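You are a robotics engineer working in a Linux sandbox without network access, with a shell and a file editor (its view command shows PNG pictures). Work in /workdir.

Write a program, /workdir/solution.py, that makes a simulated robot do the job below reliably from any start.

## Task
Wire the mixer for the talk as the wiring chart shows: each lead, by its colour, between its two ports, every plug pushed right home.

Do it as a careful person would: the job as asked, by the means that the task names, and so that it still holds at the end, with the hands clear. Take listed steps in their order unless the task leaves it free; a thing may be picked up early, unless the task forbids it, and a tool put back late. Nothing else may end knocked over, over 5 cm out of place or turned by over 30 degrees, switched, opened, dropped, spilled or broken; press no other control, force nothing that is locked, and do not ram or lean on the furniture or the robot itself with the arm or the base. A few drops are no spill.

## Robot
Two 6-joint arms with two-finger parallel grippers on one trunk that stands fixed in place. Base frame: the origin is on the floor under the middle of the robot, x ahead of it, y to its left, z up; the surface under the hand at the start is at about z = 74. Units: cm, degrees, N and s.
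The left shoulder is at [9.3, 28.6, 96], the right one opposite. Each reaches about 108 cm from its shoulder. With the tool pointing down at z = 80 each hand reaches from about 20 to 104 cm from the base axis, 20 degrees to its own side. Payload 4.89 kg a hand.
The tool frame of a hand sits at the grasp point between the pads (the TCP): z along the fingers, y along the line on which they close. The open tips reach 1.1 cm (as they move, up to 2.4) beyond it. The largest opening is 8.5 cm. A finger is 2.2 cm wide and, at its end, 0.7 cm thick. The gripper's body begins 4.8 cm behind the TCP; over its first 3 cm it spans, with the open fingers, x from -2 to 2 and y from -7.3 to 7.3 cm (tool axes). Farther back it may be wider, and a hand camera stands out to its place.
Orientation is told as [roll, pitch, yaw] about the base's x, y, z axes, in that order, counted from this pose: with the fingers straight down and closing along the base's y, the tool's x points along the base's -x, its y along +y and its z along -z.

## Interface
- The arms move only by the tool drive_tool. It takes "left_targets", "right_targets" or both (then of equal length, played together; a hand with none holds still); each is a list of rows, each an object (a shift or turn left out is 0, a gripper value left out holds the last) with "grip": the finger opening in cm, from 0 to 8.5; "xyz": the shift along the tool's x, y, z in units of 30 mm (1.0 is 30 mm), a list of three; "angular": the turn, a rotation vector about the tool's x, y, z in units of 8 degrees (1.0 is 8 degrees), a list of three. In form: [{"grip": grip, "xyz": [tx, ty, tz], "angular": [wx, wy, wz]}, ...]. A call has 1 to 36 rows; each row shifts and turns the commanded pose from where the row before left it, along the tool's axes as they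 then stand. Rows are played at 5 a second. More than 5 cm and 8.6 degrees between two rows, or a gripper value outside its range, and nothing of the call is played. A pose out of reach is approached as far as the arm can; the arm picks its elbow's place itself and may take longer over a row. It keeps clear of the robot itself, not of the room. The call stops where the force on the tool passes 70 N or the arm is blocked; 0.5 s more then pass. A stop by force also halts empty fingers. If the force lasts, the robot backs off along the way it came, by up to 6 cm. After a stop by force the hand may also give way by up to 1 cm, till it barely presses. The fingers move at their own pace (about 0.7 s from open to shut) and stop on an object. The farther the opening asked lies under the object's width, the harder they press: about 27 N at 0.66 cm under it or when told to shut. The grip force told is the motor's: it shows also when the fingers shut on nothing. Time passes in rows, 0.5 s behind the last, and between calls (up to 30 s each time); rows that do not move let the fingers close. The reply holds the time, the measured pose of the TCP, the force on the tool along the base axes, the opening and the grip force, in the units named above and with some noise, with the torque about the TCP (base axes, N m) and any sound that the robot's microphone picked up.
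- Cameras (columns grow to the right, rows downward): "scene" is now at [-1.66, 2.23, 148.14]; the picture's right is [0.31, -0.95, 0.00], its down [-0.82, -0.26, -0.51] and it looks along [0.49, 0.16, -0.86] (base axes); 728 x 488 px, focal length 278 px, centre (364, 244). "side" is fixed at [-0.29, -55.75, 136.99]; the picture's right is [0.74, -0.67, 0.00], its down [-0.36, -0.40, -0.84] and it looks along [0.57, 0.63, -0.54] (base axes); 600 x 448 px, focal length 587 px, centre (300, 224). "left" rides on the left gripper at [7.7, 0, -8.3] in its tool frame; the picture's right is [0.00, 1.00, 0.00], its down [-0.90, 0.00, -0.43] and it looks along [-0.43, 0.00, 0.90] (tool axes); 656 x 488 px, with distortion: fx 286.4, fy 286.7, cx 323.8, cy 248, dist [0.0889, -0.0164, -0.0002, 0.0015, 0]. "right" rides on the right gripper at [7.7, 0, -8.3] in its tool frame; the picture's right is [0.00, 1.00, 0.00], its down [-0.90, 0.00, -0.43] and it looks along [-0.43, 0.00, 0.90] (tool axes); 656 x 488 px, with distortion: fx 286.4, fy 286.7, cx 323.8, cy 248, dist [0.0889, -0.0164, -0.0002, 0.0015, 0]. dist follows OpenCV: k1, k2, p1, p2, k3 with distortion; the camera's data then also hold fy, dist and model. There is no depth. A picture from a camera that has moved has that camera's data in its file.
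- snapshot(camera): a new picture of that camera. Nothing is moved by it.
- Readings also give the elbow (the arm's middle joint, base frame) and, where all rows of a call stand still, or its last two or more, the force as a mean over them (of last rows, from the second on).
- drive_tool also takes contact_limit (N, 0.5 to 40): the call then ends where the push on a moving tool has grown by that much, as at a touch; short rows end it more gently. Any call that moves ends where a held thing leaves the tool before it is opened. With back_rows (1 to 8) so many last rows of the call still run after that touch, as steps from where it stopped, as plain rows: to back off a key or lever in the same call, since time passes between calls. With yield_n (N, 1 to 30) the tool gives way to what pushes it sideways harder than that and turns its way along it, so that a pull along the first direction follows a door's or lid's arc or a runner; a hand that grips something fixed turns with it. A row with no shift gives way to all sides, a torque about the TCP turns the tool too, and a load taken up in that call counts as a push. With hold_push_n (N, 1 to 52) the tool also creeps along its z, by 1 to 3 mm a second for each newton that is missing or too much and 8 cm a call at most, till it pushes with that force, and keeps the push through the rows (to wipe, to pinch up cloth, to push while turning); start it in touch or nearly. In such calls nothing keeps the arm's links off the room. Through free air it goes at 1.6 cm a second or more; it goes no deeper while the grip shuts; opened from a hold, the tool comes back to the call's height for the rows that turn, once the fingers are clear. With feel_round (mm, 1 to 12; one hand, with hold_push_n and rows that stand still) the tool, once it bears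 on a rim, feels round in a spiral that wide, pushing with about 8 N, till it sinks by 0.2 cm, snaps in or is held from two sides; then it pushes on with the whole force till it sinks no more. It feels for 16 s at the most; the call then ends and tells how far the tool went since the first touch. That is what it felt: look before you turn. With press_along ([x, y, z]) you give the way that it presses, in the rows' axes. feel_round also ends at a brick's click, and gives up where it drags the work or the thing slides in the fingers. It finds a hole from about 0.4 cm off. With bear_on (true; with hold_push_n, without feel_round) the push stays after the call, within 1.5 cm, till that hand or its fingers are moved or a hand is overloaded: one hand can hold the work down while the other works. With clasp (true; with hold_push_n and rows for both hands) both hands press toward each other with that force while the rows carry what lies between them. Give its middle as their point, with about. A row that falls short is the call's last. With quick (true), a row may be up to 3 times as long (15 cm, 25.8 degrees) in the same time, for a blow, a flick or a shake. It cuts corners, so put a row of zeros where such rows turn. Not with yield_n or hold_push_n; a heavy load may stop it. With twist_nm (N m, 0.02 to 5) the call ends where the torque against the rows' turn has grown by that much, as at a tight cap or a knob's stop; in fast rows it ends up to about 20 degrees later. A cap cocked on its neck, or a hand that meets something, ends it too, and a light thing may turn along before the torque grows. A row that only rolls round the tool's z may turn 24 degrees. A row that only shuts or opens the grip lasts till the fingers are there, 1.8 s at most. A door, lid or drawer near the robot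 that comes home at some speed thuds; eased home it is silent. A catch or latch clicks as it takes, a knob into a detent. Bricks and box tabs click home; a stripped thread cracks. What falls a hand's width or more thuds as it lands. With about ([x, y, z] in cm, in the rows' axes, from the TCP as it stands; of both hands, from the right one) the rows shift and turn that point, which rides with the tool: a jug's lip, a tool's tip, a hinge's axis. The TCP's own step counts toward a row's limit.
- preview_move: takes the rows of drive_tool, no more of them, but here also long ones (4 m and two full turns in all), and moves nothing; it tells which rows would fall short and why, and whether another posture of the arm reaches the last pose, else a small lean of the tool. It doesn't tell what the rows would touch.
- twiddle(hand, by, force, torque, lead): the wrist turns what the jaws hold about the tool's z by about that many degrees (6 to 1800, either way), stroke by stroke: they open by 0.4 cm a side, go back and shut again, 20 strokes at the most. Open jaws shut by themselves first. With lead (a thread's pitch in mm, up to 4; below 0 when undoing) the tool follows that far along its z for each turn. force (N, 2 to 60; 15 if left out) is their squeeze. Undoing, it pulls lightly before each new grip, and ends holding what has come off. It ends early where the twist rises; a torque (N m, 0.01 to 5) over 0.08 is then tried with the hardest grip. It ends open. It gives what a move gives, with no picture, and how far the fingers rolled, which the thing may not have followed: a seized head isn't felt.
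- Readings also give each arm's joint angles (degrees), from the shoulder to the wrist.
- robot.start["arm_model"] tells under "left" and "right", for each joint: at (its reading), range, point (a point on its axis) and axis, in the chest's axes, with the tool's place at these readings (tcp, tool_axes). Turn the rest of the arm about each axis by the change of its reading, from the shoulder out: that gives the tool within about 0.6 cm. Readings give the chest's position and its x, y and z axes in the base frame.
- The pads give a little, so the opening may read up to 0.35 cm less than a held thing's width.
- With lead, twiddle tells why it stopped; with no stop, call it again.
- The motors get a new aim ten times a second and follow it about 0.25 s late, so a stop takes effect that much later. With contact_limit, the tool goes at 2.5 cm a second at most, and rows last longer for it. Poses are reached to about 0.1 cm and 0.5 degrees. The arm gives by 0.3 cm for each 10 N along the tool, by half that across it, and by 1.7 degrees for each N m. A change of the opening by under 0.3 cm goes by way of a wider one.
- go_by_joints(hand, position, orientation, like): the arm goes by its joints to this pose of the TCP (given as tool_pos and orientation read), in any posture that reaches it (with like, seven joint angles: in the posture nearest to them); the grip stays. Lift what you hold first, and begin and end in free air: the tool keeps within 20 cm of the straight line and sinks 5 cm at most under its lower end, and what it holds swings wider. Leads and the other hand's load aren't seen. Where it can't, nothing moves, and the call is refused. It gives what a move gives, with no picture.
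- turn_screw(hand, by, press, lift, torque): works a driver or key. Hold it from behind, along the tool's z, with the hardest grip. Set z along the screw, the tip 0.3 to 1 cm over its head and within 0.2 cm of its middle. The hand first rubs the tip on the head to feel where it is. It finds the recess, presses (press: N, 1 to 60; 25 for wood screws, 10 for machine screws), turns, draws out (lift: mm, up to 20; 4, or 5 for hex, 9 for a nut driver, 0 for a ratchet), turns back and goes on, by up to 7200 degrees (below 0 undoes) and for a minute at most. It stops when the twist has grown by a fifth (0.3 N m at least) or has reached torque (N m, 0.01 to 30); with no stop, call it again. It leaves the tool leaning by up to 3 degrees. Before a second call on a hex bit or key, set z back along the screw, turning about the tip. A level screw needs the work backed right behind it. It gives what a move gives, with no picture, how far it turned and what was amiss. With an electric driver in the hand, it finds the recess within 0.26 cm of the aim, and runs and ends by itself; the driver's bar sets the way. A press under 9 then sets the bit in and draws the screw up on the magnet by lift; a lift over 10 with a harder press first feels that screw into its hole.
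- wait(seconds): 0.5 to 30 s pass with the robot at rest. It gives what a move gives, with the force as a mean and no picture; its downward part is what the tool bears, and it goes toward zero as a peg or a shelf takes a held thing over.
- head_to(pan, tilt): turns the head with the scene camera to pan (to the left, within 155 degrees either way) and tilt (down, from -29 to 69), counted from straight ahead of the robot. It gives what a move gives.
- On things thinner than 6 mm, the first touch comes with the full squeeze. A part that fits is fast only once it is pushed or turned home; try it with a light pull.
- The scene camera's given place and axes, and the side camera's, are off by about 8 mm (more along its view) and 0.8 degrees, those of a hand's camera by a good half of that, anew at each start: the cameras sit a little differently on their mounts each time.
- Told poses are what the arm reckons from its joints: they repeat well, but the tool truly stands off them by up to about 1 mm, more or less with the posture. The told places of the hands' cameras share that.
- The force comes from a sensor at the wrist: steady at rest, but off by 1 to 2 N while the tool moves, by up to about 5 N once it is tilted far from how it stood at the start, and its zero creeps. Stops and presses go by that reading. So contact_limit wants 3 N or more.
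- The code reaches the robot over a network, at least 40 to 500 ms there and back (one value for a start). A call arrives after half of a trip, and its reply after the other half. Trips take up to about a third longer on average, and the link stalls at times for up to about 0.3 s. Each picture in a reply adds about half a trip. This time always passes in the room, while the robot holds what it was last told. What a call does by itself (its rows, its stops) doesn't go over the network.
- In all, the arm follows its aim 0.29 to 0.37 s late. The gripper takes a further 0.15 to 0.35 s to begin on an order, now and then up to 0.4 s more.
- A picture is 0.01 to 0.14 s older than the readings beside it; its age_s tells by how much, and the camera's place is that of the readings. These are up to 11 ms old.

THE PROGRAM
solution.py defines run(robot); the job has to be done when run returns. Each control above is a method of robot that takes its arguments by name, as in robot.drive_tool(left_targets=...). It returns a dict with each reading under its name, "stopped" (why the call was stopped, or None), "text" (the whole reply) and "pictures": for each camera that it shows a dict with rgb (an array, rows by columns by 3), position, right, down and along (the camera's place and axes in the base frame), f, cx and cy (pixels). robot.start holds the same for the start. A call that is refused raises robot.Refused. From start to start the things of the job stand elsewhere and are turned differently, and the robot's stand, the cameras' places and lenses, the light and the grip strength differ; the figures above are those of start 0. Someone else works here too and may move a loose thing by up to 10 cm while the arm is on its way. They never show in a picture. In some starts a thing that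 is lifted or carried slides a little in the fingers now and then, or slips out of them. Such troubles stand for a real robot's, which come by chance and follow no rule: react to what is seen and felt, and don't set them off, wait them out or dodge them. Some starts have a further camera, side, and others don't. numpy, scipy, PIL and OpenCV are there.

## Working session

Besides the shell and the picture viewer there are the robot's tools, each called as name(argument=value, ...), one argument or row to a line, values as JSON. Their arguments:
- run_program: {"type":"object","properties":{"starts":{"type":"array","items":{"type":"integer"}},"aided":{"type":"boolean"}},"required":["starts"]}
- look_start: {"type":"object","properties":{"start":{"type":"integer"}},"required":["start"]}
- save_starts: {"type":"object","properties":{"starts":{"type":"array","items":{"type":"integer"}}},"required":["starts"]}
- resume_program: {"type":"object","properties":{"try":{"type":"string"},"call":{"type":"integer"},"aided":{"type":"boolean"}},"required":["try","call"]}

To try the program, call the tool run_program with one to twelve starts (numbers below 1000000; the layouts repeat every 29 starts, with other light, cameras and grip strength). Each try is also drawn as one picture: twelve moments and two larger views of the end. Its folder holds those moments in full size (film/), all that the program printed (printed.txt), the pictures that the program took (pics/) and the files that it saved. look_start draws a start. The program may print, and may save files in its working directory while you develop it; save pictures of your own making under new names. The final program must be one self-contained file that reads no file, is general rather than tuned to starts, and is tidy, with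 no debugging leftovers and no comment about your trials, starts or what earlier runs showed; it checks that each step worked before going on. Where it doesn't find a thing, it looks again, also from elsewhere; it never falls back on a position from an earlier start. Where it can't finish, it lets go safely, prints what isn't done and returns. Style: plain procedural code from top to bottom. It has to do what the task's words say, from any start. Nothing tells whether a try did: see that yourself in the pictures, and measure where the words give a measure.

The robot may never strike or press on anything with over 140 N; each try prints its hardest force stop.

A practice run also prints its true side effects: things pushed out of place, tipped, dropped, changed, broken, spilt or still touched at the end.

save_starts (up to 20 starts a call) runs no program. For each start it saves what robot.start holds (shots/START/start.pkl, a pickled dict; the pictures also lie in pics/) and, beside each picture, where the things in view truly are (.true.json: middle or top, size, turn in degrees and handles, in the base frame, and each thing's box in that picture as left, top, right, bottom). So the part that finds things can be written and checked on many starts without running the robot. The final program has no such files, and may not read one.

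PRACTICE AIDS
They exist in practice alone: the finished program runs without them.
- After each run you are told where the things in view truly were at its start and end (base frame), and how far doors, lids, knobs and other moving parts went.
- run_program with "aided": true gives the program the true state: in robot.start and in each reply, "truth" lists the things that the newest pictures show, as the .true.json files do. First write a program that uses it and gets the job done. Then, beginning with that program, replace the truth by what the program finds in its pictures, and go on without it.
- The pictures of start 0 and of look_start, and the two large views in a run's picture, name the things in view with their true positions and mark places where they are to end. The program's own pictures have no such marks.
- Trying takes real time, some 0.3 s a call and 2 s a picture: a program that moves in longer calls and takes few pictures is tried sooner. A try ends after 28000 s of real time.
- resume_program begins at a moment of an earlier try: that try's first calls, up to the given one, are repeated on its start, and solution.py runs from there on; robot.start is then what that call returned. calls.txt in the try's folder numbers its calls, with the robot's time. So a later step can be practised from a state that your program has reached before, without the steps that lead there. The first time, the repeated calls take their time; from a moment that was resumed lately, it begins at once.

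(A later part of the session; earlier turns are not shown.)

```bash
cd /workdir && ls && ls src tmp runs && cat build.sh && cat src/10_head.py src/15_motion.py
```

```text
__pycache__
build.sh
pics
runs
shots
solution.py
src
start0
tmp
runs:
003_start0
004_start0
005_start0
006_start30
006_start31
006_start33
006_start34
006_start38
006_start41
006_start42
006_start44
006_start49
006_start50
006_start52
006_start54
007_start59
007_start60
007_start62
007_start65
007_start71
007_start78
008_start59
008_start65

src:
10_head.py
15_motion.py
20_ports.py
30_plugs.py
40_grasp.py
45_inhand.py
90_dev.py

tmp:
a.png
base.py
cam.py
lib.py
m.py
m2.py
mont.py
ov.py
rect_0.png
rect_15.png
ring.py
run1.py
run2.py
scene_0.png
scene_12.png
scene_18.png
scene_24.png
scene_6.png
show.py
side_0.png
side_12.png
side_18.png
side_24.png
side_6.png
t1.py
t10.py
t2.py
t3.py
t4.py
t5.py
t6.py
t7.py
t8.py
t9.py
#!/bin/bash
# build.sh [extra file]: dev build
cd /workdir; cat src/[1-8]*.py src/90_dev.py $1 > solution.py; python3 -m py_compile solution.py && wc -l solution.py
"""Wire the talk desk: five leads, each between its device and its port on the mixer."""
from itertools import product
from types import SimpleNamespace

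import cv2
import numpy as np
from scipy import ndimage
from scipy.optimize import least_squares
from scipy.spatial.transform import Rotation

# The wiring chart, in the order of the mixer's ports from left to right. The port of each
# device is ringed in the colour of its lead. Lengths are in cm, angles in degrees.
CHART = {
    'yellow': ('battery pack', 'DC IN'),
    'red': ('host microphone', 'MIC 1'),
    'blue': ('guest microphone', 'MIC 2'),
    'green': ('headphone amplifier', 'PHONES'),
    'white': ('video camera', 'CAMERA'),
}
COLOURS = list(CHART)

# Plugs: a coloured barrel with a metal pin in front and a black boot behind.
RADIUS = {'yellow': 0.55, 'red': 0.7, 'blue': 0.7, 'green': 0.7, 'white': 0.55}
PIN = {'yellow': 1.0, 'red': 3.0, 'blue': 3.0, 'green': 3.0, 'white': 1.4}
BARREL, BOOT, CABLE = 3.3, 0.9, 48.0

# Devices as boxes, counted from the table under the (middle) port: from and to along the way
# in, from and to towards the left, and height.
MICROPHONE = [(0, 10, -4, 4, 7.8), (2.3, 7.7, -2.7, 2.7, 21.2)]
CASES = {'yellow': [(0, 10, -3.5, 3.5, 8.6)], 'red': MICROPHONE, 'blue': MICROPHONE,
         'green': [(0, 10, -5, 5, 7.8), (1.5, 9, -4, 4, 9.1)],
         'white': [(0, 10, -6, 6, 8.6), (1.5, 8.5, -11.5, 5, 12.5)],
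         'mixer': [(0, 10, -12, 12, 7.8), (1.5, 10, -10, 10, 9.1)]}
PORT_HEIGHT, PORT_PITCH, RING = 4.2, 4.5, 1.11

# Hands.
HANDS = {'left': 1, 'right': -1}
DOWN = np.diag([-1.0, 1.0, -1.0])
UP = np.array([0.0, 0.0, 1.0])
ARM_AXIS, ARM_OFFSET, SHOULDER_HEIGHT = np.array([6.0, 42.0]), 13.3, 96.0
WRIST, WRIST_LINK = 24.2, 10.0
FINGERTIP, PAD = 2.44, 1.1
TILT, GRASP_AT = 15.0, -0.3
WIDE = 8.5


class Trouble(Exception):
    """A step did not work out."""


# ---------------------------------------------------------------- geometry and cameras

def ahead(yaw):
    return np.array([np.cos(np.radians(yaw)), np.sin(np.radians(yaw)), 0.0])


def beside(yaw):
    return ahead(yaw + 90.0)


def other(hand):
    return 'left' if hand == 'right' else 'right'


def wrap(angle):
    return (angle + 180.0) % 360.0 - 180.0


def tool_axes(yaw, tilt=0.0, roll=0.0):
    """Axes of a hand that heads along yaw, with its fingers tilted forward and rolled about that heading."""
    return Rotation.from_euler('yxz', [-tilt, roll, yaw], degrees=True).as_matrix() @ DOWN


def mounted(picture, mount):
    """The picture with its camera's pose corrected by a shift and a turn in the camera's own axes."""
    told = np.array([picture['right'], picture['down'], picture['along']], float)
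    return dict(picture, eye=np.array(picture['position'], float) + mount[:3] @ told,
                axes=Rotation.from_rotvec(mount[3:]).as_matrix().T @ told)


def project(view, points):
    q = (np.asarray(points, float) - view['eye']) @ view['axes'].T
    depth = np.maximum(q[..., 2], 0.01)
    x, y = q[..., 0] / depth, q[..., 1] / depth
    k1, k2, p1, p2, k3 = view['dist']
    r2 = np.minimum(x * x + y * y, 3.0)
    gain = 1 + r2 * (k1 + r2 * (k2 + r2 * k3))
    u = x * gain + 2 * p1 * x * y + p2 * (r2 + 2 * x * x)
    v = y * gain + 2 * p2 * x * y + p1 * (r2 + 2 * y * y)
    return np.stack([view['cx'] + view['f'] * u, view['cy'] + view['fy'] * v], -1)


def rays(view, pixels):
    """Directions in which pixels look."""
    lens = np.array([[view['f'], 0, view['cx']], [0, view['fy'], view['cy']], [0, 0, 1]], float)
    flat = cv2.undistortPoints(np.reshape(pixels, (-1, 1, 2)), lens, np.array(view['dist'], float))[:, 0]
    return np.c_[flat, np.ones(len(flat))] @ view['axes']


def on_level(view, pixel, z):
    line = rays(view, pixel)[0]
    return view['eye'] + line * (z - view['eye'][2]) / line[2]


def lookup(image, pixels):
    """Values of an image at fractional pixels, zero outside it."""
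    grid = np.clip(pixels, -9, 9999).astype(np.float32).reshape(-1, pixels.shape[-2], 2)
    values = cv2.remap(image, grid[..., 0], grid[..., 1], cv2.INTER_LINEAR)
    return values.reshape(pixels.shape[:-1] + image.shape[2:])


def sample(view, points, image=None):
    return lookup(view['image'] if image is None else image, project(view, points))


def level_grid(x_range, y_range, z, step):
    x, y = np.meshgrid(np.arange(*x_range, step), np.arange(*y_range, step), indexing='ij')
    return np.stack([x, y, np.full_like(x, z)], -1)


# ---------------------------------------------------------------- moving the hands
# A stance is the place of a hand's grasp point followed by its heading, tilt and roll.

def bearing(hand, place):
    """The way in which an arm points when its hand is over a place."""
    x, y = place[0] - ARM_AXIS[0], HANDS[hand] * place[1] - ARM_AXIS[1]
    return HANDS[hand] * np.degrees(np.arctan2(y, x) + np.arcsin(min(ARM_OFFSET / np.hypot(x, y), 1.0)))


def at(hand, place, yaw=0.0, tilt=TILT, roll=0.0):
    """A stance whose heading is counted within the range of that hand's wrist."""
    middle = bearing(hand, place)
    return np.r_[place, middle + wrap(yaw - middle), tilt, roll]


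def stance(desk, hand):
    turn = Rotation.from_euler('xyz', desk.reading[hand + '_orientation'], degrees=True)
    pitch, roll, yaw = turn.as_euler('yxz', degrees=True)
    return at(hand, desk.reading[hand + '_tool_pos'], yaw, -pitch, roll)


def shifted(start, shift):
    return start + np.r_[shift, 0.0, 0.0, 0.0]


def steps(route, length, angle=7.0):
    """A route of stances, cut into steps no longer and no wider than given."""
    path = [route[0]]
    for start, goal in zip(route, route[1:]):
        count = max(np.linalg.norm(goal[:3] - start[:3]) / length, np.linalg.norm(goal[3:] - start[3:]) / angle)
        path.extend(np.linspace(start, goal, int(np.ceil(count)) + 1)[1:])
    return path


def rows_along(path):
    rows = []
    for start, goal in zip(path, path[1:]):
        axes = tool_axes(*start[3:])
        turn = Rotation.from_matrix(axes.T @ tool_axes(*goal[3:])).as_rotvec(degrees=True)
        rows.append({'xyz': ((goal[:3] - start[:3]) @ axes / 3).tolist(), 'angular': (turn / 8).tolist()})
    return rows


def drive(desk, hand, rows, **options):
    """Play rows with one hand, as many calls as that takes; tells why it stopped, if it did."""
    for first in range(0, len(rows), 36):
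        desk.reading = desk.robot.drive_tool(**{hand + '_targets': rows[first:first + 36]}, **options)
        if desk.reading['stopped']:
            break
    return desk.reading['stopped']


def move(desk, hand, *route, step=4.0, **options):
    return drive(desk, hand, rows_along(steps([stance(desk, hand), *route], step)), **options)


def set_grip(desk, hand, opening):
    drive(desk, hand, [{'grip': opening}, {}])
    return desk.reading[hand + '_gripper_width']


def force(desk, hand):
    return np.array(desk.reading[hand + '_ft_force'], float)


def hand_outline(opening):
    """Points on the outside of a gripper and its camera, in the tool's axes."""
    half, knuckle = opening / 2, 6.15 + 0.18 * opening
    z = np.array([-10.5, -7.8, -6.8, -2.2, 1.7, 1.8, FINGERTIP])
    x = np.array([3.0, 1.9, 1.9, 1.9, PAD, PAD, PAD])
    y = np.array([3.75, knuckle, knuckle, half + 2.8, half + 1.25, half + 0.7, half + 0.7])
    points = [(a * np.interp(level, z, x), b * np.interp(level, z, y), level)
              for level in np.r_[z, np.arange(-10, 2, 0.6)] for a in (-1, 0, 1) for b in (-1, 0, 1) if a or b]
    points += [(3.9 * np.cos(angle), 3.9 * np.sin(angle), level)
               for angle in np.arange(12) * np.pi / 6 for level in np.arange(-22, -10, 1.9)]
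    points += [(a, b, level) for a in (6.5, 9.9) for b in (-1.6, 1.6) for level in (-12, -8)]
    points += [(-5.6, b, level) for b in (-2, 0, 2) for level in (-12.2, -8.6)]
    return np.array(points)


def solids(desk):
    """The devices and the seated plugs, each as a port and a box in that port's axes."""
    boxes = [(port, (back, right, 0.0, front, left, height))
             for name, port in desk.ports.items() for back, front, right, left, height in CASES[name]]
    for colour, device in desk.seated:
        side = slot(colour) if device == 'mixer' else 0.0
        boxes.append((desk.ports[device],
                      (-BARREL - BOOT, side - 0.7, PORT_HEIGHT - 0.7, 0.0, side + 0.7, PORT_HEIGHT + 0.7)))
    return boxes


def room_around(desk, points):
    """How far points lie from the nearest device or seated plug; below zero inside one."""
    room = np.full(points.shape[:-1], np.inf)
    for port, box in solids(desk):
        local = (points - port.centre + PORT_HEIGHT * UP) @ np.transpose([ahead(port.yaw), beside(port.yaw), UP])
        outside = np.maximum(box[:3] - local, local - box[3:])
        room = np.minimum(room, np.linalg.norm(np.maximum(outside, 0), axis=-1) + np.minimum(outside.max(-1), 0))
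    return room


def clearance(desk, route, opening, load=()):
    """The least room that a gripper has along a route; load adds points that it holds, in the tool's axes."""
    outline = np.vstack([hand_outline(opening), *load])
    points = [step[:3] + outline @ tool_axes(*step[3:]).T for step in steps(route, 1.0)]
    return room_around(desk, np.array(points)).min()


def within_reach(hand, route):
    """Whether the arm can follow a route without stretching out, folding up or overturning its wrist."""
    for step in steps(route, 3.0):
        fingers = tool_axes(*step[3:])[:, 2]
        wrist = step[:3] - WRIST * fingers
        way = bearing(hand, wrist)
        outward = (wrist[:2] - ARM_AXIS * [1, HANDS[hand]]) @ ahead(way)[:2]
        lean = np.arctan2(fingers @ ahead(way), -fingers[2])
        span = np.hypot(outward - WRIST_LINK * np.cos(lean), wrist[2] - SHOULDER_HEIGHT - WRIST_LINK * np.sin(lean))
        if not 18.0 < span < 79.0 or outward < 12.0 or abs(step[3] - way) > 165.0:
            return False
    return True


def free_stance(desk, hand, goal, opening, room=1.5):
    """The stance nearest to goal, further back or higher up, that is in reach and clear of the devices."""
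    shifts = [np.array([-back, 0.0, up]) for back in range(-8, 12) for up in range(0, 22, 2)]
    for shift in sorted(shifts, key=np.linalg.norm):
        place = shifted(goal, shift)
        if within_reach(hand, [place]) and clearance(desk, [place], opening) > room:
            return place
    return None


def find_route(desk, hand, start, goal, opening, height, load=()):
    """A way between two stances that crosses the table at this height at least and keeps off the devices."""
    ends = min(clearance(desk, [start], opening, load), clearance(desk, [goal], opening, load))
    for rise, back, out in sorted(product((0, 6, 12, 22), (0, 4, 9, -5, -12), (0, 3)), key=lambda way: way[0] + abs(way[1]) + way[2]):
        route = [start, goal]
        route[1:1] = [shifted(end, max(desk.table + height + rise - end[2], 0.0) * UP - shift * ahead(0))
                      for end, shift in ((start, out), (start, out + back), (goal, out + back), (goal, out))]
        if (within_reach(hand, route[1:]) and clearance(desk, route[2:4], opening, load) > min(ends, 1.5) + 0.5
                and clearance(desk, route, opening, load) > min(ends, 1.5) - 0.15):
            return route
    return None


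def travel(desk, hand, goal, opening=None):
    """Take an empty hand to a stance above the table, after parking the other one."""
    if desk.hand not in (None, hand):
        park(desk)
    desk.hand = hand
    width = max(desk.reading[hand + '_gripper_width'], opening or 0.0)
    route = find_route(desk, hand, stance(desk, hand), goal, width, 11.0)
    if route is None:
        raise Trouble(f'the {hand} hand has no way to {goal[:3].round().tolist()}')
    rows = rows_along(steps(route, 4.5)) or [{}]
    if opening is not None:
        rows[len(rows) // 2]['grip'] = opening
    if drive(desk, hand, rows) or np.linalg.norm(stance(desk, hand)[:3] - goal[:3]) > 2.0:
        raise Trouble(f'the {hand} hand did not get to {goal[:3].round().tolist()}')


def park(desk):
    """Take the working hand out to its side."""
    hand = desk.hand
    travel(desk, hand, at(hand, [30.0, 58.0 * HANDS[hand], desk.table + 31], tilt=0.0))
    desk.hand = None


def look(desk, hand):
    """A new picture of a hand's camera."""
    picture = desk.robot.snapshot(camera=hand)['pictures'][hand]
    image = cv2.GaussianBlur(picture['rgb'].astype(np.float32), (0, 0), 0.7)
    return mounted(dict(picture, image=image), desk.mounts[hand])
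```

```bash
cd /workdir && cat src/20_ports.py src/30_plugs.py
```

```text
# ---------------------------------------------------------------- finding ports

def tint(rgb, colour):
    """How strongly picture values show the colour of a ring; the mixer's grey rings count as white."""
    r, g, b = rgb[..., 0], rgb[..., 1], rgb[..., 2]
    if colour == 'yellow':
        return np.minimum(r, g) - b
    if colour == 'red':
        return r - 1.5 * g
    if colour == 'green':
        return g - np.maximum(r, b)
    if colour == 'blue':
        return b - np.maximum(r, g)
    return (r + g + 2 * b) / 4


def ring_scores(view, centres, yaw, colour):
    """For each centre, how clearly an upright ring of that colour with a dark hole stands there."""
    shade = tint(view['image'], colour)
    light = tint(view['image'], 'white')
    middle = project(view, centres)
    sideways = project(view, centres + beside(yaw)) - middle
    upward = project(view, centres + UP) - middle
    inner, outer, bright = [], [], []
    for angle in np.arange(12) * np.pi / 6:
        spoke = np.cos(angle) * sideways + np.sin(angle) * upward
        inner.append(lookup(shade, middle + 0.74 * spoke))
        outer.append(lookup(shade, middle + 1.38 * spoke))
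        bright.append(lookup(light, middle + 1.38 * spoke))
    inner, outer, face = np.array(inner), np.array(outer), np.median(bright, 0)
    contrast = np.sort(inner - outer, 0)[1:5].mean(0)
    hole = np.median(inner, 0) - lookup(shade, middle)
    spread = np.subtract(*np.sort(inner, 0)[[-2, 1]])
    return np.clip(np.minimum(contrast, 2 * hole) / (0.5 * spread + 0.1 * face + 3), 0, None)


def trace_ring(view, centre, yaw, colour):
    """Trace the rim of a ring that stands near centre: the pixel of its middle, or None."""
    angles = np.arange(60) * np.pi / 30
    radii = np.arange(0.6, 1.56, 0.02)
    spokes = np.outer(np.cos(angles), beside(yaw)) + np.outer(np.sin(angles), UP)
    terms = np.column_stack([np.ones(60)] + [wave(k * angles) for k in (1, 2) for wave in (np.cos, np.sin)])
    shade = tint(view['image'], colour)
    for _ in range(3):
        polar = sample(view, centre + spokes[:, None] * radii[:, None], shade)
        drop = -np.gradient(ndimage.gaussian_filter(polar, (0.5, 3.0), mode=('wrap', 'nearest')), axis=1)
        drop[:, :8] = drop[:, -3:] = 0
        near = abs(np.arange(len(radii)) - drop.argmax(1)[:, None]) < 10
        edge = np.clip(drop - 0.5 * drop.max(1, keepdims=True), 0, None) * near + 1e-9
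        rim = edge @ radii / edge.sum(1)
        weight = np.ones(60)
        for scale in (0.2, 0.1, 0.05, 0.04, 0.04, 0.04):
            shape = np.linalg.lstsq(terms * weight[:, None], rim * weight, rcond=None)[0]
            miss = rim - terms @ shape
            weight = 1 / (1 + (miss / scale) ** 2)
        centre = centre + shape[1] * beside(yaw) + shape[2] * UP
    if np.mean(abs(miss) < 0.07) < 0.75 or abs(shape[0] - RING) > 0.17 or np.hypot(*shape[3:]) > 0.3:
        return None
    return SimpleNamespace(view=view, middle=project(view, centre))


def sight_ring(view, guess, yaw, colour, reach):
    """Look for a ring within reach of where it is thought to be, and trace it."""
    offsets = np.arange(-reach, reach + 0.01, 0.1)
    grid = guess + offsets[:, None, None] * UP + offsets[None, :, None] * beside(yaw)
    scores = ring_scores(view, grid, yaw, colour)
    if scores.max() < 0.8:
        return None
    return trace_ring(view, grid[np.unravel_index(scores.argmax(), scores.shape)], yaw, colour)


def face_heading(views, centre, device):
    """The heading of a device's face, from the edge where it meets the lighter table."""
    yaws, scores = np.arange(-50, 50, 0.5), 0.0
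    across, depth = np.meshgrid(np.linspace(-1, 1, 31) * (CASES[device][0][3] - 0.8), np.arange(-0.9, 0.9, 0.04))
    points = np.array([centre - PORT_HEIGHT * UP + across[..., None] * beside(yaw) + depth[..., None] * ahead(yaw)
                       for yaw in yaws])
    for view in views:
        light = np.log(sample(view, points, view['image'][..., 0]) + 10)
        drop = np.clip(light[:, :-4] - light[:, 4:], 0, 0.4)
        scores = scores + (drop.mean(-1) ** 2).max(-1)
    return yaws[ndimage.gaussian_filter1d(scores, 2).argmax()]


def slot(colour):
    """How far to the left of the mixer's middle a lead's port lies."""
    return (2 - COLOURS.index(colour)) * PORT_PITCH


def socket(desk, colour, device):
    """The centre and heading of the port of a lead on its own device or on the mixer."""
    port = desk.ports[device]
    return port.centre + (slot(colour) if device == 'mixer' else 0.0) * beside(port.yaw), port.yaw


def best_ring(views, grid, colour, allowed=True):
    """The clearest ring of a colour on a level grid of centres, with its rough heading, or None."""
    yaws = (-20.0, 0.0, 20.0)
    scores = np.array([[ring_scores(view, grid, yaw, colour) for view in views] for yaw in yaws]) * allowed
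    for _ in range(4):
        turn, index, row, column = np.unravel_index(scores.argmax(), scores.shape)
        centre = grid[row, column]
        seen = scores.max() > 0.8 and trace_ring(views[index], centre, yaws[turn], colour)
        if seen:
            return SimpleNamespace(centre=on_level(seen.view, seen.middle, centre[2]), yaw=yaws[turn])
        scores[:, index, np.linalg.norm(grid - centre, axis=-1) < 1.0] = 0
    return None


def best_mixer(desk, views, grid, likely_yaw=0.0):
    """The best place on a level grid for the mixer, going by the ports in its row that are still free, or None."""
    step = grid[1, 0, 0] - grid[0, 0, 0]
    rings = np.minimum(np.max([ring_scores(view, grid, likely_yaw, 'white') for view in views], 0), 2.0)
    rings = ndimage.maximum_filter(rings, 3).astype(np.float32)
    sides = [slot(colour) for colour in COLOURS if (colour, 'mixer') not in desk.seated]
    best = (1.2, None, 0.0)
    for turn in np.arange(-30, 30.1, 1.0):
        shifts = [side * beside(likely_yaw + turn) / step for side in sides]
        total = np.mean([cv2.warpAffine(rings, np.float32([[1, 0, -shift[1]], [0, 1, -shift[0]]]), rings.shape[::-1])
                         for shift in shifts], 0)
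        total = cv2.blur(total, (3, 3)) - 0.002 * abs(turn)
        if total.max() > best[0]:
            best = (total.max(), grid[np.unravel_index(total.argmax(), total.shape)], likely_yaw + turn)
    return None if best[1] is None else SimpleNamespace(centre=best[1], yaw=best[2])


def find_devices(desk):
    """Look along the desk with both hands until the mixer and every ringed port is found."""
    grid = level_grid((30, 78), (-70, 70), desk.table + PORT_HEIGHT, 0.2)
    views = {hand: [] for hand in HANDS}
    for x, ys, yaw in ((36, (2, 34), 0), (30, (18, 52), 0), (38, (10, 45), -20), (38, (-10, 25), 20)):
        for hand, side in HANDS.items():
            for y in ys:
                travel(desk, hand, at(hand, [x, side * y, desk.table + 25], side * yaw, 30.0), WIDE)
                views[hand].append(look(desk, hand))
        every = views['left'] + views['right']
        desk.ports = {'mixer': best_mixer(desk, every, grid)}
        if desk.ports['mixer']:
            allowed = room_around(desk, grid) > 1.5
            desk.ports.update({colour: best_ring(every, grid, colour, allowed) for colour in COLOURS})
        if all(desk.ports.values()):
            return views
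        missing = [name for name, port in desk.ports.items() if not port]
        desk.ports = {name: port for name, port in desk.ports.items() if port}
    raise Trouble('found no port for: ' + ', '.join(missing))


def tour_ports(desk, hand):
    """Pictures of the ports from many sides."""
    side, mixer, views = HANDS[hand], desk.ports['mixer'], []
    for back, across, height, yaw, tilt, roll in ((9, 3, 9, 0, 15, 0), (10, -14, 12, 40, 15, 0), (10, 14, 12, -40, 15, 0),
                                                  (9, -8, 7, 0, 40, 0), (10, 30, 12, 10, 15, 0), (5, 22, 26, 0, 0, 0),
                                                  (12, 5, 14, 0, 25, -25), (12, 0, 14, 0, 25, 25)):
        place = mixer.centre - back * ahead(mixer.yaw) + side * across * beside(mixer.yaw) + height * UP
        goal = free_stance(desk, hand, at(hand, place, mixer.yaw + side * yaw, tilt, side * roll), WIDE)
        if goal is not None:
            travel(desk, hand, goal, WIDE)
            views.append(look(desk, hand))
    return views


def calibrate(desk, hand, views):
    """Fit the mount of a hand's camera, and the ports, to the rings in its pictures."""
    mixer = desk.ports['mixer']
    sightings = {name: [] for name in desk.ports}
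    for view in views:
        for colour in COLOURS:
            for device in (colour, 'mixer'):
                centre, yaw = socket(desk, colour, device)
                line = (centre - view['eye']) / np.linalg.norm(centre - view['eye'])
                if line @ ahead(yaw) > 0.35 and line @ view['axes'][2] > 0.6:
                    seen = sight_ring(view, centre, yaw, 'white' if device == 'mixer' else colour, 1.4)
                    if seen:
                        seen.side = slot(colour) if device == 'mixer' else 0.0
                        sightings[device].append(seen)
    if len({id(seen.view) for seen in sightings['mixer']}) < 4:
        raise Trouble(f'the {hand} camera does not show the ports well enough')
    names = [name for name in sightings if len(sightings[name]) > 1]

    def misses(fit):
        mount, height, yaw, places = fit[:6], fit[6], fit[7], fit[8:].reshape(-1, 2)
        errors = [mount * [0.6, 0.6, 0.6, 30, 30, 30], [0.6 * (height - desk.table - PORT_HEIGHT)]]
        for name, place in zip(names, places):
            for seen in sightings[name]:
                errors.append(project(mounted(seen.view, mount), np.r_[place, height] + seen.side * beside(yaw)) - seen.middle)
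        return np.concatenate(errors)

    fit = np.r_[np.zeros(6), mixer.centre[2], mixer.yaw, np.ravel([desk.ports[name].centre[:2] for name in names])]
    for loss in ('soft_l1', 'cauchy'):
        fit = least_squares(misses, fit, loss=loss, f_scale=0.5).x
    desk.mounts[hand], desk.port_levels[hand], desk.table = fit[:6], fit[6], fit[6] - PORT_HEIGHT
    for name, place in zip(names, fit[8:].reshape(-1, 2)):
        port = desk.ports[name]
        port.centre = np.r_[place, fit[6]]
        port.yaw = fit[7] if name == 'mixer' else face_heading(
            [mounted(seen.view, fit[:6]) for seen in sightings[name]], port.centre, name)
    note('calibrate', hand, fit[:3], np.degrees(fit[3:6]), 'z', fit[6], 'n', {k: len(v) for k, v in sightings.items()}, 'res', np.median(abs(misses(fit))), np.percentile(abs(misses(fit)), 95))
    note({name: (port.centre[:2].round(2).tolist(), round(float(port.yaw), 1)) for name, port in desk.ports.items()})


def update_port(desk, hand, view, colour, device):
    """Measure a free port anew in a picture; tells how far it is from where it was, or None if it isn't seen."""
    (x, y, _), before = desk.ports[device].centre, socket(desk, colour, device)[0]
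    grid = level_grid((x - 12, x + 12), (y - 22, y + 22), desk.port_levels[hand], 0.15)
    if device == 'mixer':
        port = best_mixer(desk, [view], grid, desk.ports[device].yaw)
    else:
        port = best_ring([view], grid, colour, np.hypot(grid[..., 0] - x, grid[..., 1] - y) < 12)
    side = slot(colour) if device == 'mixer' else 0.0
    ring = 'white' if device == 'mixer' else colour
    seen = port and sight_ring(view, port.centre + side * beside(port.yaw), port.yaw, ring, 0.6)
    if not seen:
        return None
    centre = on_level(view, seen.middle, desk.port_levels[hand])
    port.yaw = face_heading([view], centre - side * beside(port.yaw), device)
    port.centre = centre - side * beside(port.yaw)
    desk.ports[device] = port
    note('port', colour, device, centre, port.yaw, 'moved', centre - before)
    return np.linalg.norm(centre - before)


# ---------------------------------------------------------------- finding plugs

def ramp(value, low, high):
    return np.clip((value - low) / (high - low), 0, 1)


def open_sight(desk, view):
    """The part of a picture that is neither behind the fingers nor behind a device or a seated plug."""
    free = np.ones(view['image'].shape[:2], np.float32)
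    free[int(view['cy'] + 0.16 * view['fy']):] = 0
    for port, box in solids(desk):
        corners = np.array([(a, b, c) for a in box[::3] for b in box[1::3] for c in box[2::3]])
        corners = port.centre - PORT_HEIGHT * UP + corners @ [ahead(port.yaw), beside(port.yaw), UP]
        points = np.linspace(corners[:, None], corners[None, :], 12).reshape(-1, 3)
        local = (points - view['eye']) @ view['axes'].T
        points = points[local[:, 2] > 0.5 * np.linalg.norm(local, axis=1)]
        if len(points) > 2:
            cv2.fillConvexPoly(free, cv2.convexHull(project(view, points).astype(np.int32)), 0)
    return free


def table_map(desk, view, grid):
    """What a picture shows on a level grid just over the table: the share of each colour, and of black."""
    step = grid[1, 0, 0] - grid[0, 0, 0]
    rgb, seen = sample(view, grid), sample(view, grid, open_sight(desk, view)) > 0.99
    log = np.log(rgb + 4)
    warm, sunny = log[..., 0] - log[..., 1], log[..., 1] - log[..., 2]
    wood = seen & (rgb[..., 0] >= np.median(rgb[seen, 0])) if seen.any() else ~seen
    warm, sunny = warm - np.median(warm[wood]), sunny - np.median(sunny[wood])
    filled = np.where(seen[..., None], rgb, np.median(rgb[wood], 0)).astype(np.uint8)
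    light = log - np.log(cv2.medianBlur(filled, 2 * int(2.0 / step) + 1) + 4.0)
    shares = {'yellow': ramp(sunny, 0.25, 0.6) * ramp(abs(warm), 0.4, 0.25),
              'red': ramp(warm, 0.3, 0.7),
              'blue': ramp(sunny, -0.25, -0.5) * ramp(warm, -0.15, -0.35),
              'green': ramp(warm, -0.22, -0.5) * ramp(sunny, -0.15, 0.05),
              'white': ramp(light[..., 2], 0.15, 0.4) * ramp(warm, -0.4, -0.25) * ramp(warm + sunny, -0.04, -0.16),
              'black': ramp(light.max(-1), -0.35, -0.8)}
    return SimpleNamespace(grid=grid, step=step, seen=seen,
                           shares={name: (share * seen).astype(np.float32) for name, share in shares.items()})


def plug_scores(table, colour, yaw):
    """For each point of a map, how well a plug fits whose barrel lies there, pointing along yaw."""
    reach = np.arange(-int(3.8 / table.step), int(3.8 / table.step) + 1) * table.step
    offsets = np.stack(np.meshgrid(reach, reach, indexing='ij'), -1)
    along, across = offsets @ ahead(yaw)[:2], abs(offsets @ beside(yaw)[:2])
    radius, end = RADIUS[colour], BARREL / 2

    def patch(back, front, width):
        inside = np.minimum(np.minimum(along - back, front - along), width - across)
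        return ramp(inside, -table.step / 2, table.step / 2)

    barrel, cable, boot = patch(-end, end, radius), patch(-3.6, -2.8, 0.3), patch(-end - 0.75, -end - 0.15, 0.25)
    around = patch(-end - 0.7, end + 0.7, radius + 0.35) - barrel
    pattern = barrel / barrel.sum() - 0.8 * around / around.sum() + 0.2 * cable / cable.sum()
    return (cv2.filter2D(table.shares[colour], -1, pattern, borderType=cv2.BORDER_CONSTANT) +
            cv2.filter2D(table.shares['black'], -1, 0.2 * boot / boot.sum(), borderType=cv2.BORDER_CONSTANT))


def find_plugs(table, colour):
    """The plugs of a colour that lie on a map, the clearest first."""
    blobs = cv2.blur(table.shares[colour], (int(1.0 / table.step),) * 2)
    plugs, margin = [], int(5.0 / table.step)
    while blobs.max() > 0.62 and len(plugs) < 8:
        row, column = np.unravel_index(blobs.argmax(), blobs.shape)
        part = np.s_[max(row - margin, 0):row + margin, max(column - margin, 0):column + margin]
        crop = SimpleNamespace(step=table.step, shares={name: table.shares[name][part] for name in (colour, 'black')})
        near = np.linalg.norm(table.grid[part] - table.grid[row, column], axis=-1) < 1.8
        yaw = 0.0
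        for turns in (np.arange(-180, 180, 12.0), np.arange(-9, 10, 1.5)):
            scores = np.array([plug_scores(crop, colour, yaw + turn) * near for turn in turns])
            best = np.unravel_index(scores.argmax(), scores.shape)
            yaw += turns[best[0]]
        centre = table.grid[part][best[1:]]
        plugs.append(SimpleNamespace(colour=colour, centre=centre, yaw=wrap(yaw), score=scores.max()))
        for spot in (centre, table.grid[row, column]):
            blobs[np.linalg.norm(table.grid - spot, axis=-1) < 1.9] = 0
    return distinct([plug for plug in plugs if plug.score > 0.8])


def distinct(plugs):
    """The plugs by falling score, without those that lie on a better one or on the start of its cable."""
    kept = []
    for plug in sorted(plugs, key=lambda plug: -plug.score):
        if all(np.linalg.norm(plug.centre - other.centre + back * ahead(other.yaw)) > 1.2
               for other in kept for back in range(-1, 6)):
            kept.append(plug)
    return kept


def look_down(desk, hand, goal, step):
    """A map of the table from a stance, or from the nearest free one; the other hand goes if this one can't."""
    for hand in (hand, other(hand)):
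        place = free_stance(desk, hand, at(hand, goal[:3], *goal[3:]), WIDE)
        if place is not None and np.linalg.norm(place[:2] - goal[:2]) < 7.0:
            travel(desk, hand, place, WIDE)
            view = look(desk, hand)
            x, y, _ = on_level(view, np.array([view['cx'], 0.6 * view['cy']]), desk.table)
            span = 0.9 * (view['eye'][2] - desk.table)
            return table_map(desk, view, level_grid((x - span, x + span), (y - span, y + span), desk.table + 0.6, step))
    return None


def search_plugs(desk, hand, colour, side, wanted):
    """Look over the table, beginning on one side, until so many loose plugs of a colour are found."""
    mixer, plugs = desk.ports['mixer'].centre, []
    for back, across, yaw in ((14, 22, 0), (14, -22, 0), (14, -52, 0), (14, 45, 0), (14, 0, 0), (8, 30, 90), (8, -30, -90),
                              (8, 0, 90), (-8, 35, 0), (-8, -35, 0), (26, 15, 0), (26, -15, 0)):
        across *= side if abs(across) == 22 else 1
        goal = np.r_[mixer[0] - back, mixer[1] + across, desk.table + 28, yaw, 0.0, 0.0]
        table = look_down(desk, desk.hand or hand, goal, 0.12)
        plugs = distinct(plugs + (find_plugs(table, colour) if table else []))
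        if len(plugs) >= wanted:
            break
    note('search', colour, [(p.centre[:2].round(1).tolist(), round(float(p.yaw)), round(float(p.score), 2)) for p in plugs])
    if not plugs:
        raise Trouble(f'found no loose {colour} plug')
    return plugs[:wanted]


def inspect_plug(desk, hand, plug):
    """A plug as seen from close above, with a map of what lies around it."""
    for height, turn, forward in ((14, 0, -1), (20, 180, 2), (24, 90, 3)):
        goal = np.r_[plug.centre + height * UP + forward * ahead(plug.yaw + turn), plug.yaw + turn, 0.0, 0.0]
        table = look_down(desk, hand, goal, 0.08)
        found = find_plugs(table, plug.colour) if table else []
        found = [seen for seen in found if np.linalg.norm(seen.centre - plug.centre) < 3.0]
        if found:
            return found[0], table
    raise Trouble(f'the {plug.colour} plug is not where it was seen')


def clutter(table, plug, back, front, inner, outer):
    """The area of leads on a map in the two strips beside a plug's axis; what isn't seen counts a little."""
    along, across = np.meshgrid(np.arange(back, front, 0.1), np.arange(-outer, outer + 0.01, 0.1))
    points = plug.centre + along[..., None] * ahead(plug.yaw) + across[..., None] * beside(plug.yaw)
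    pixels = (points - table.grid[0, 0])[..., 1::-1] / table.step
    leads = np.max([lookup(table.shares[colour], pixels) for colour in COLOURS], 0) > 0.5
    unseen = 1 - lookup(table.seen.astype(np.float32), pixels)
    return 0.01 * np.sum((leads + 0.1 * unseen) * (abs(across) >= inner))
```

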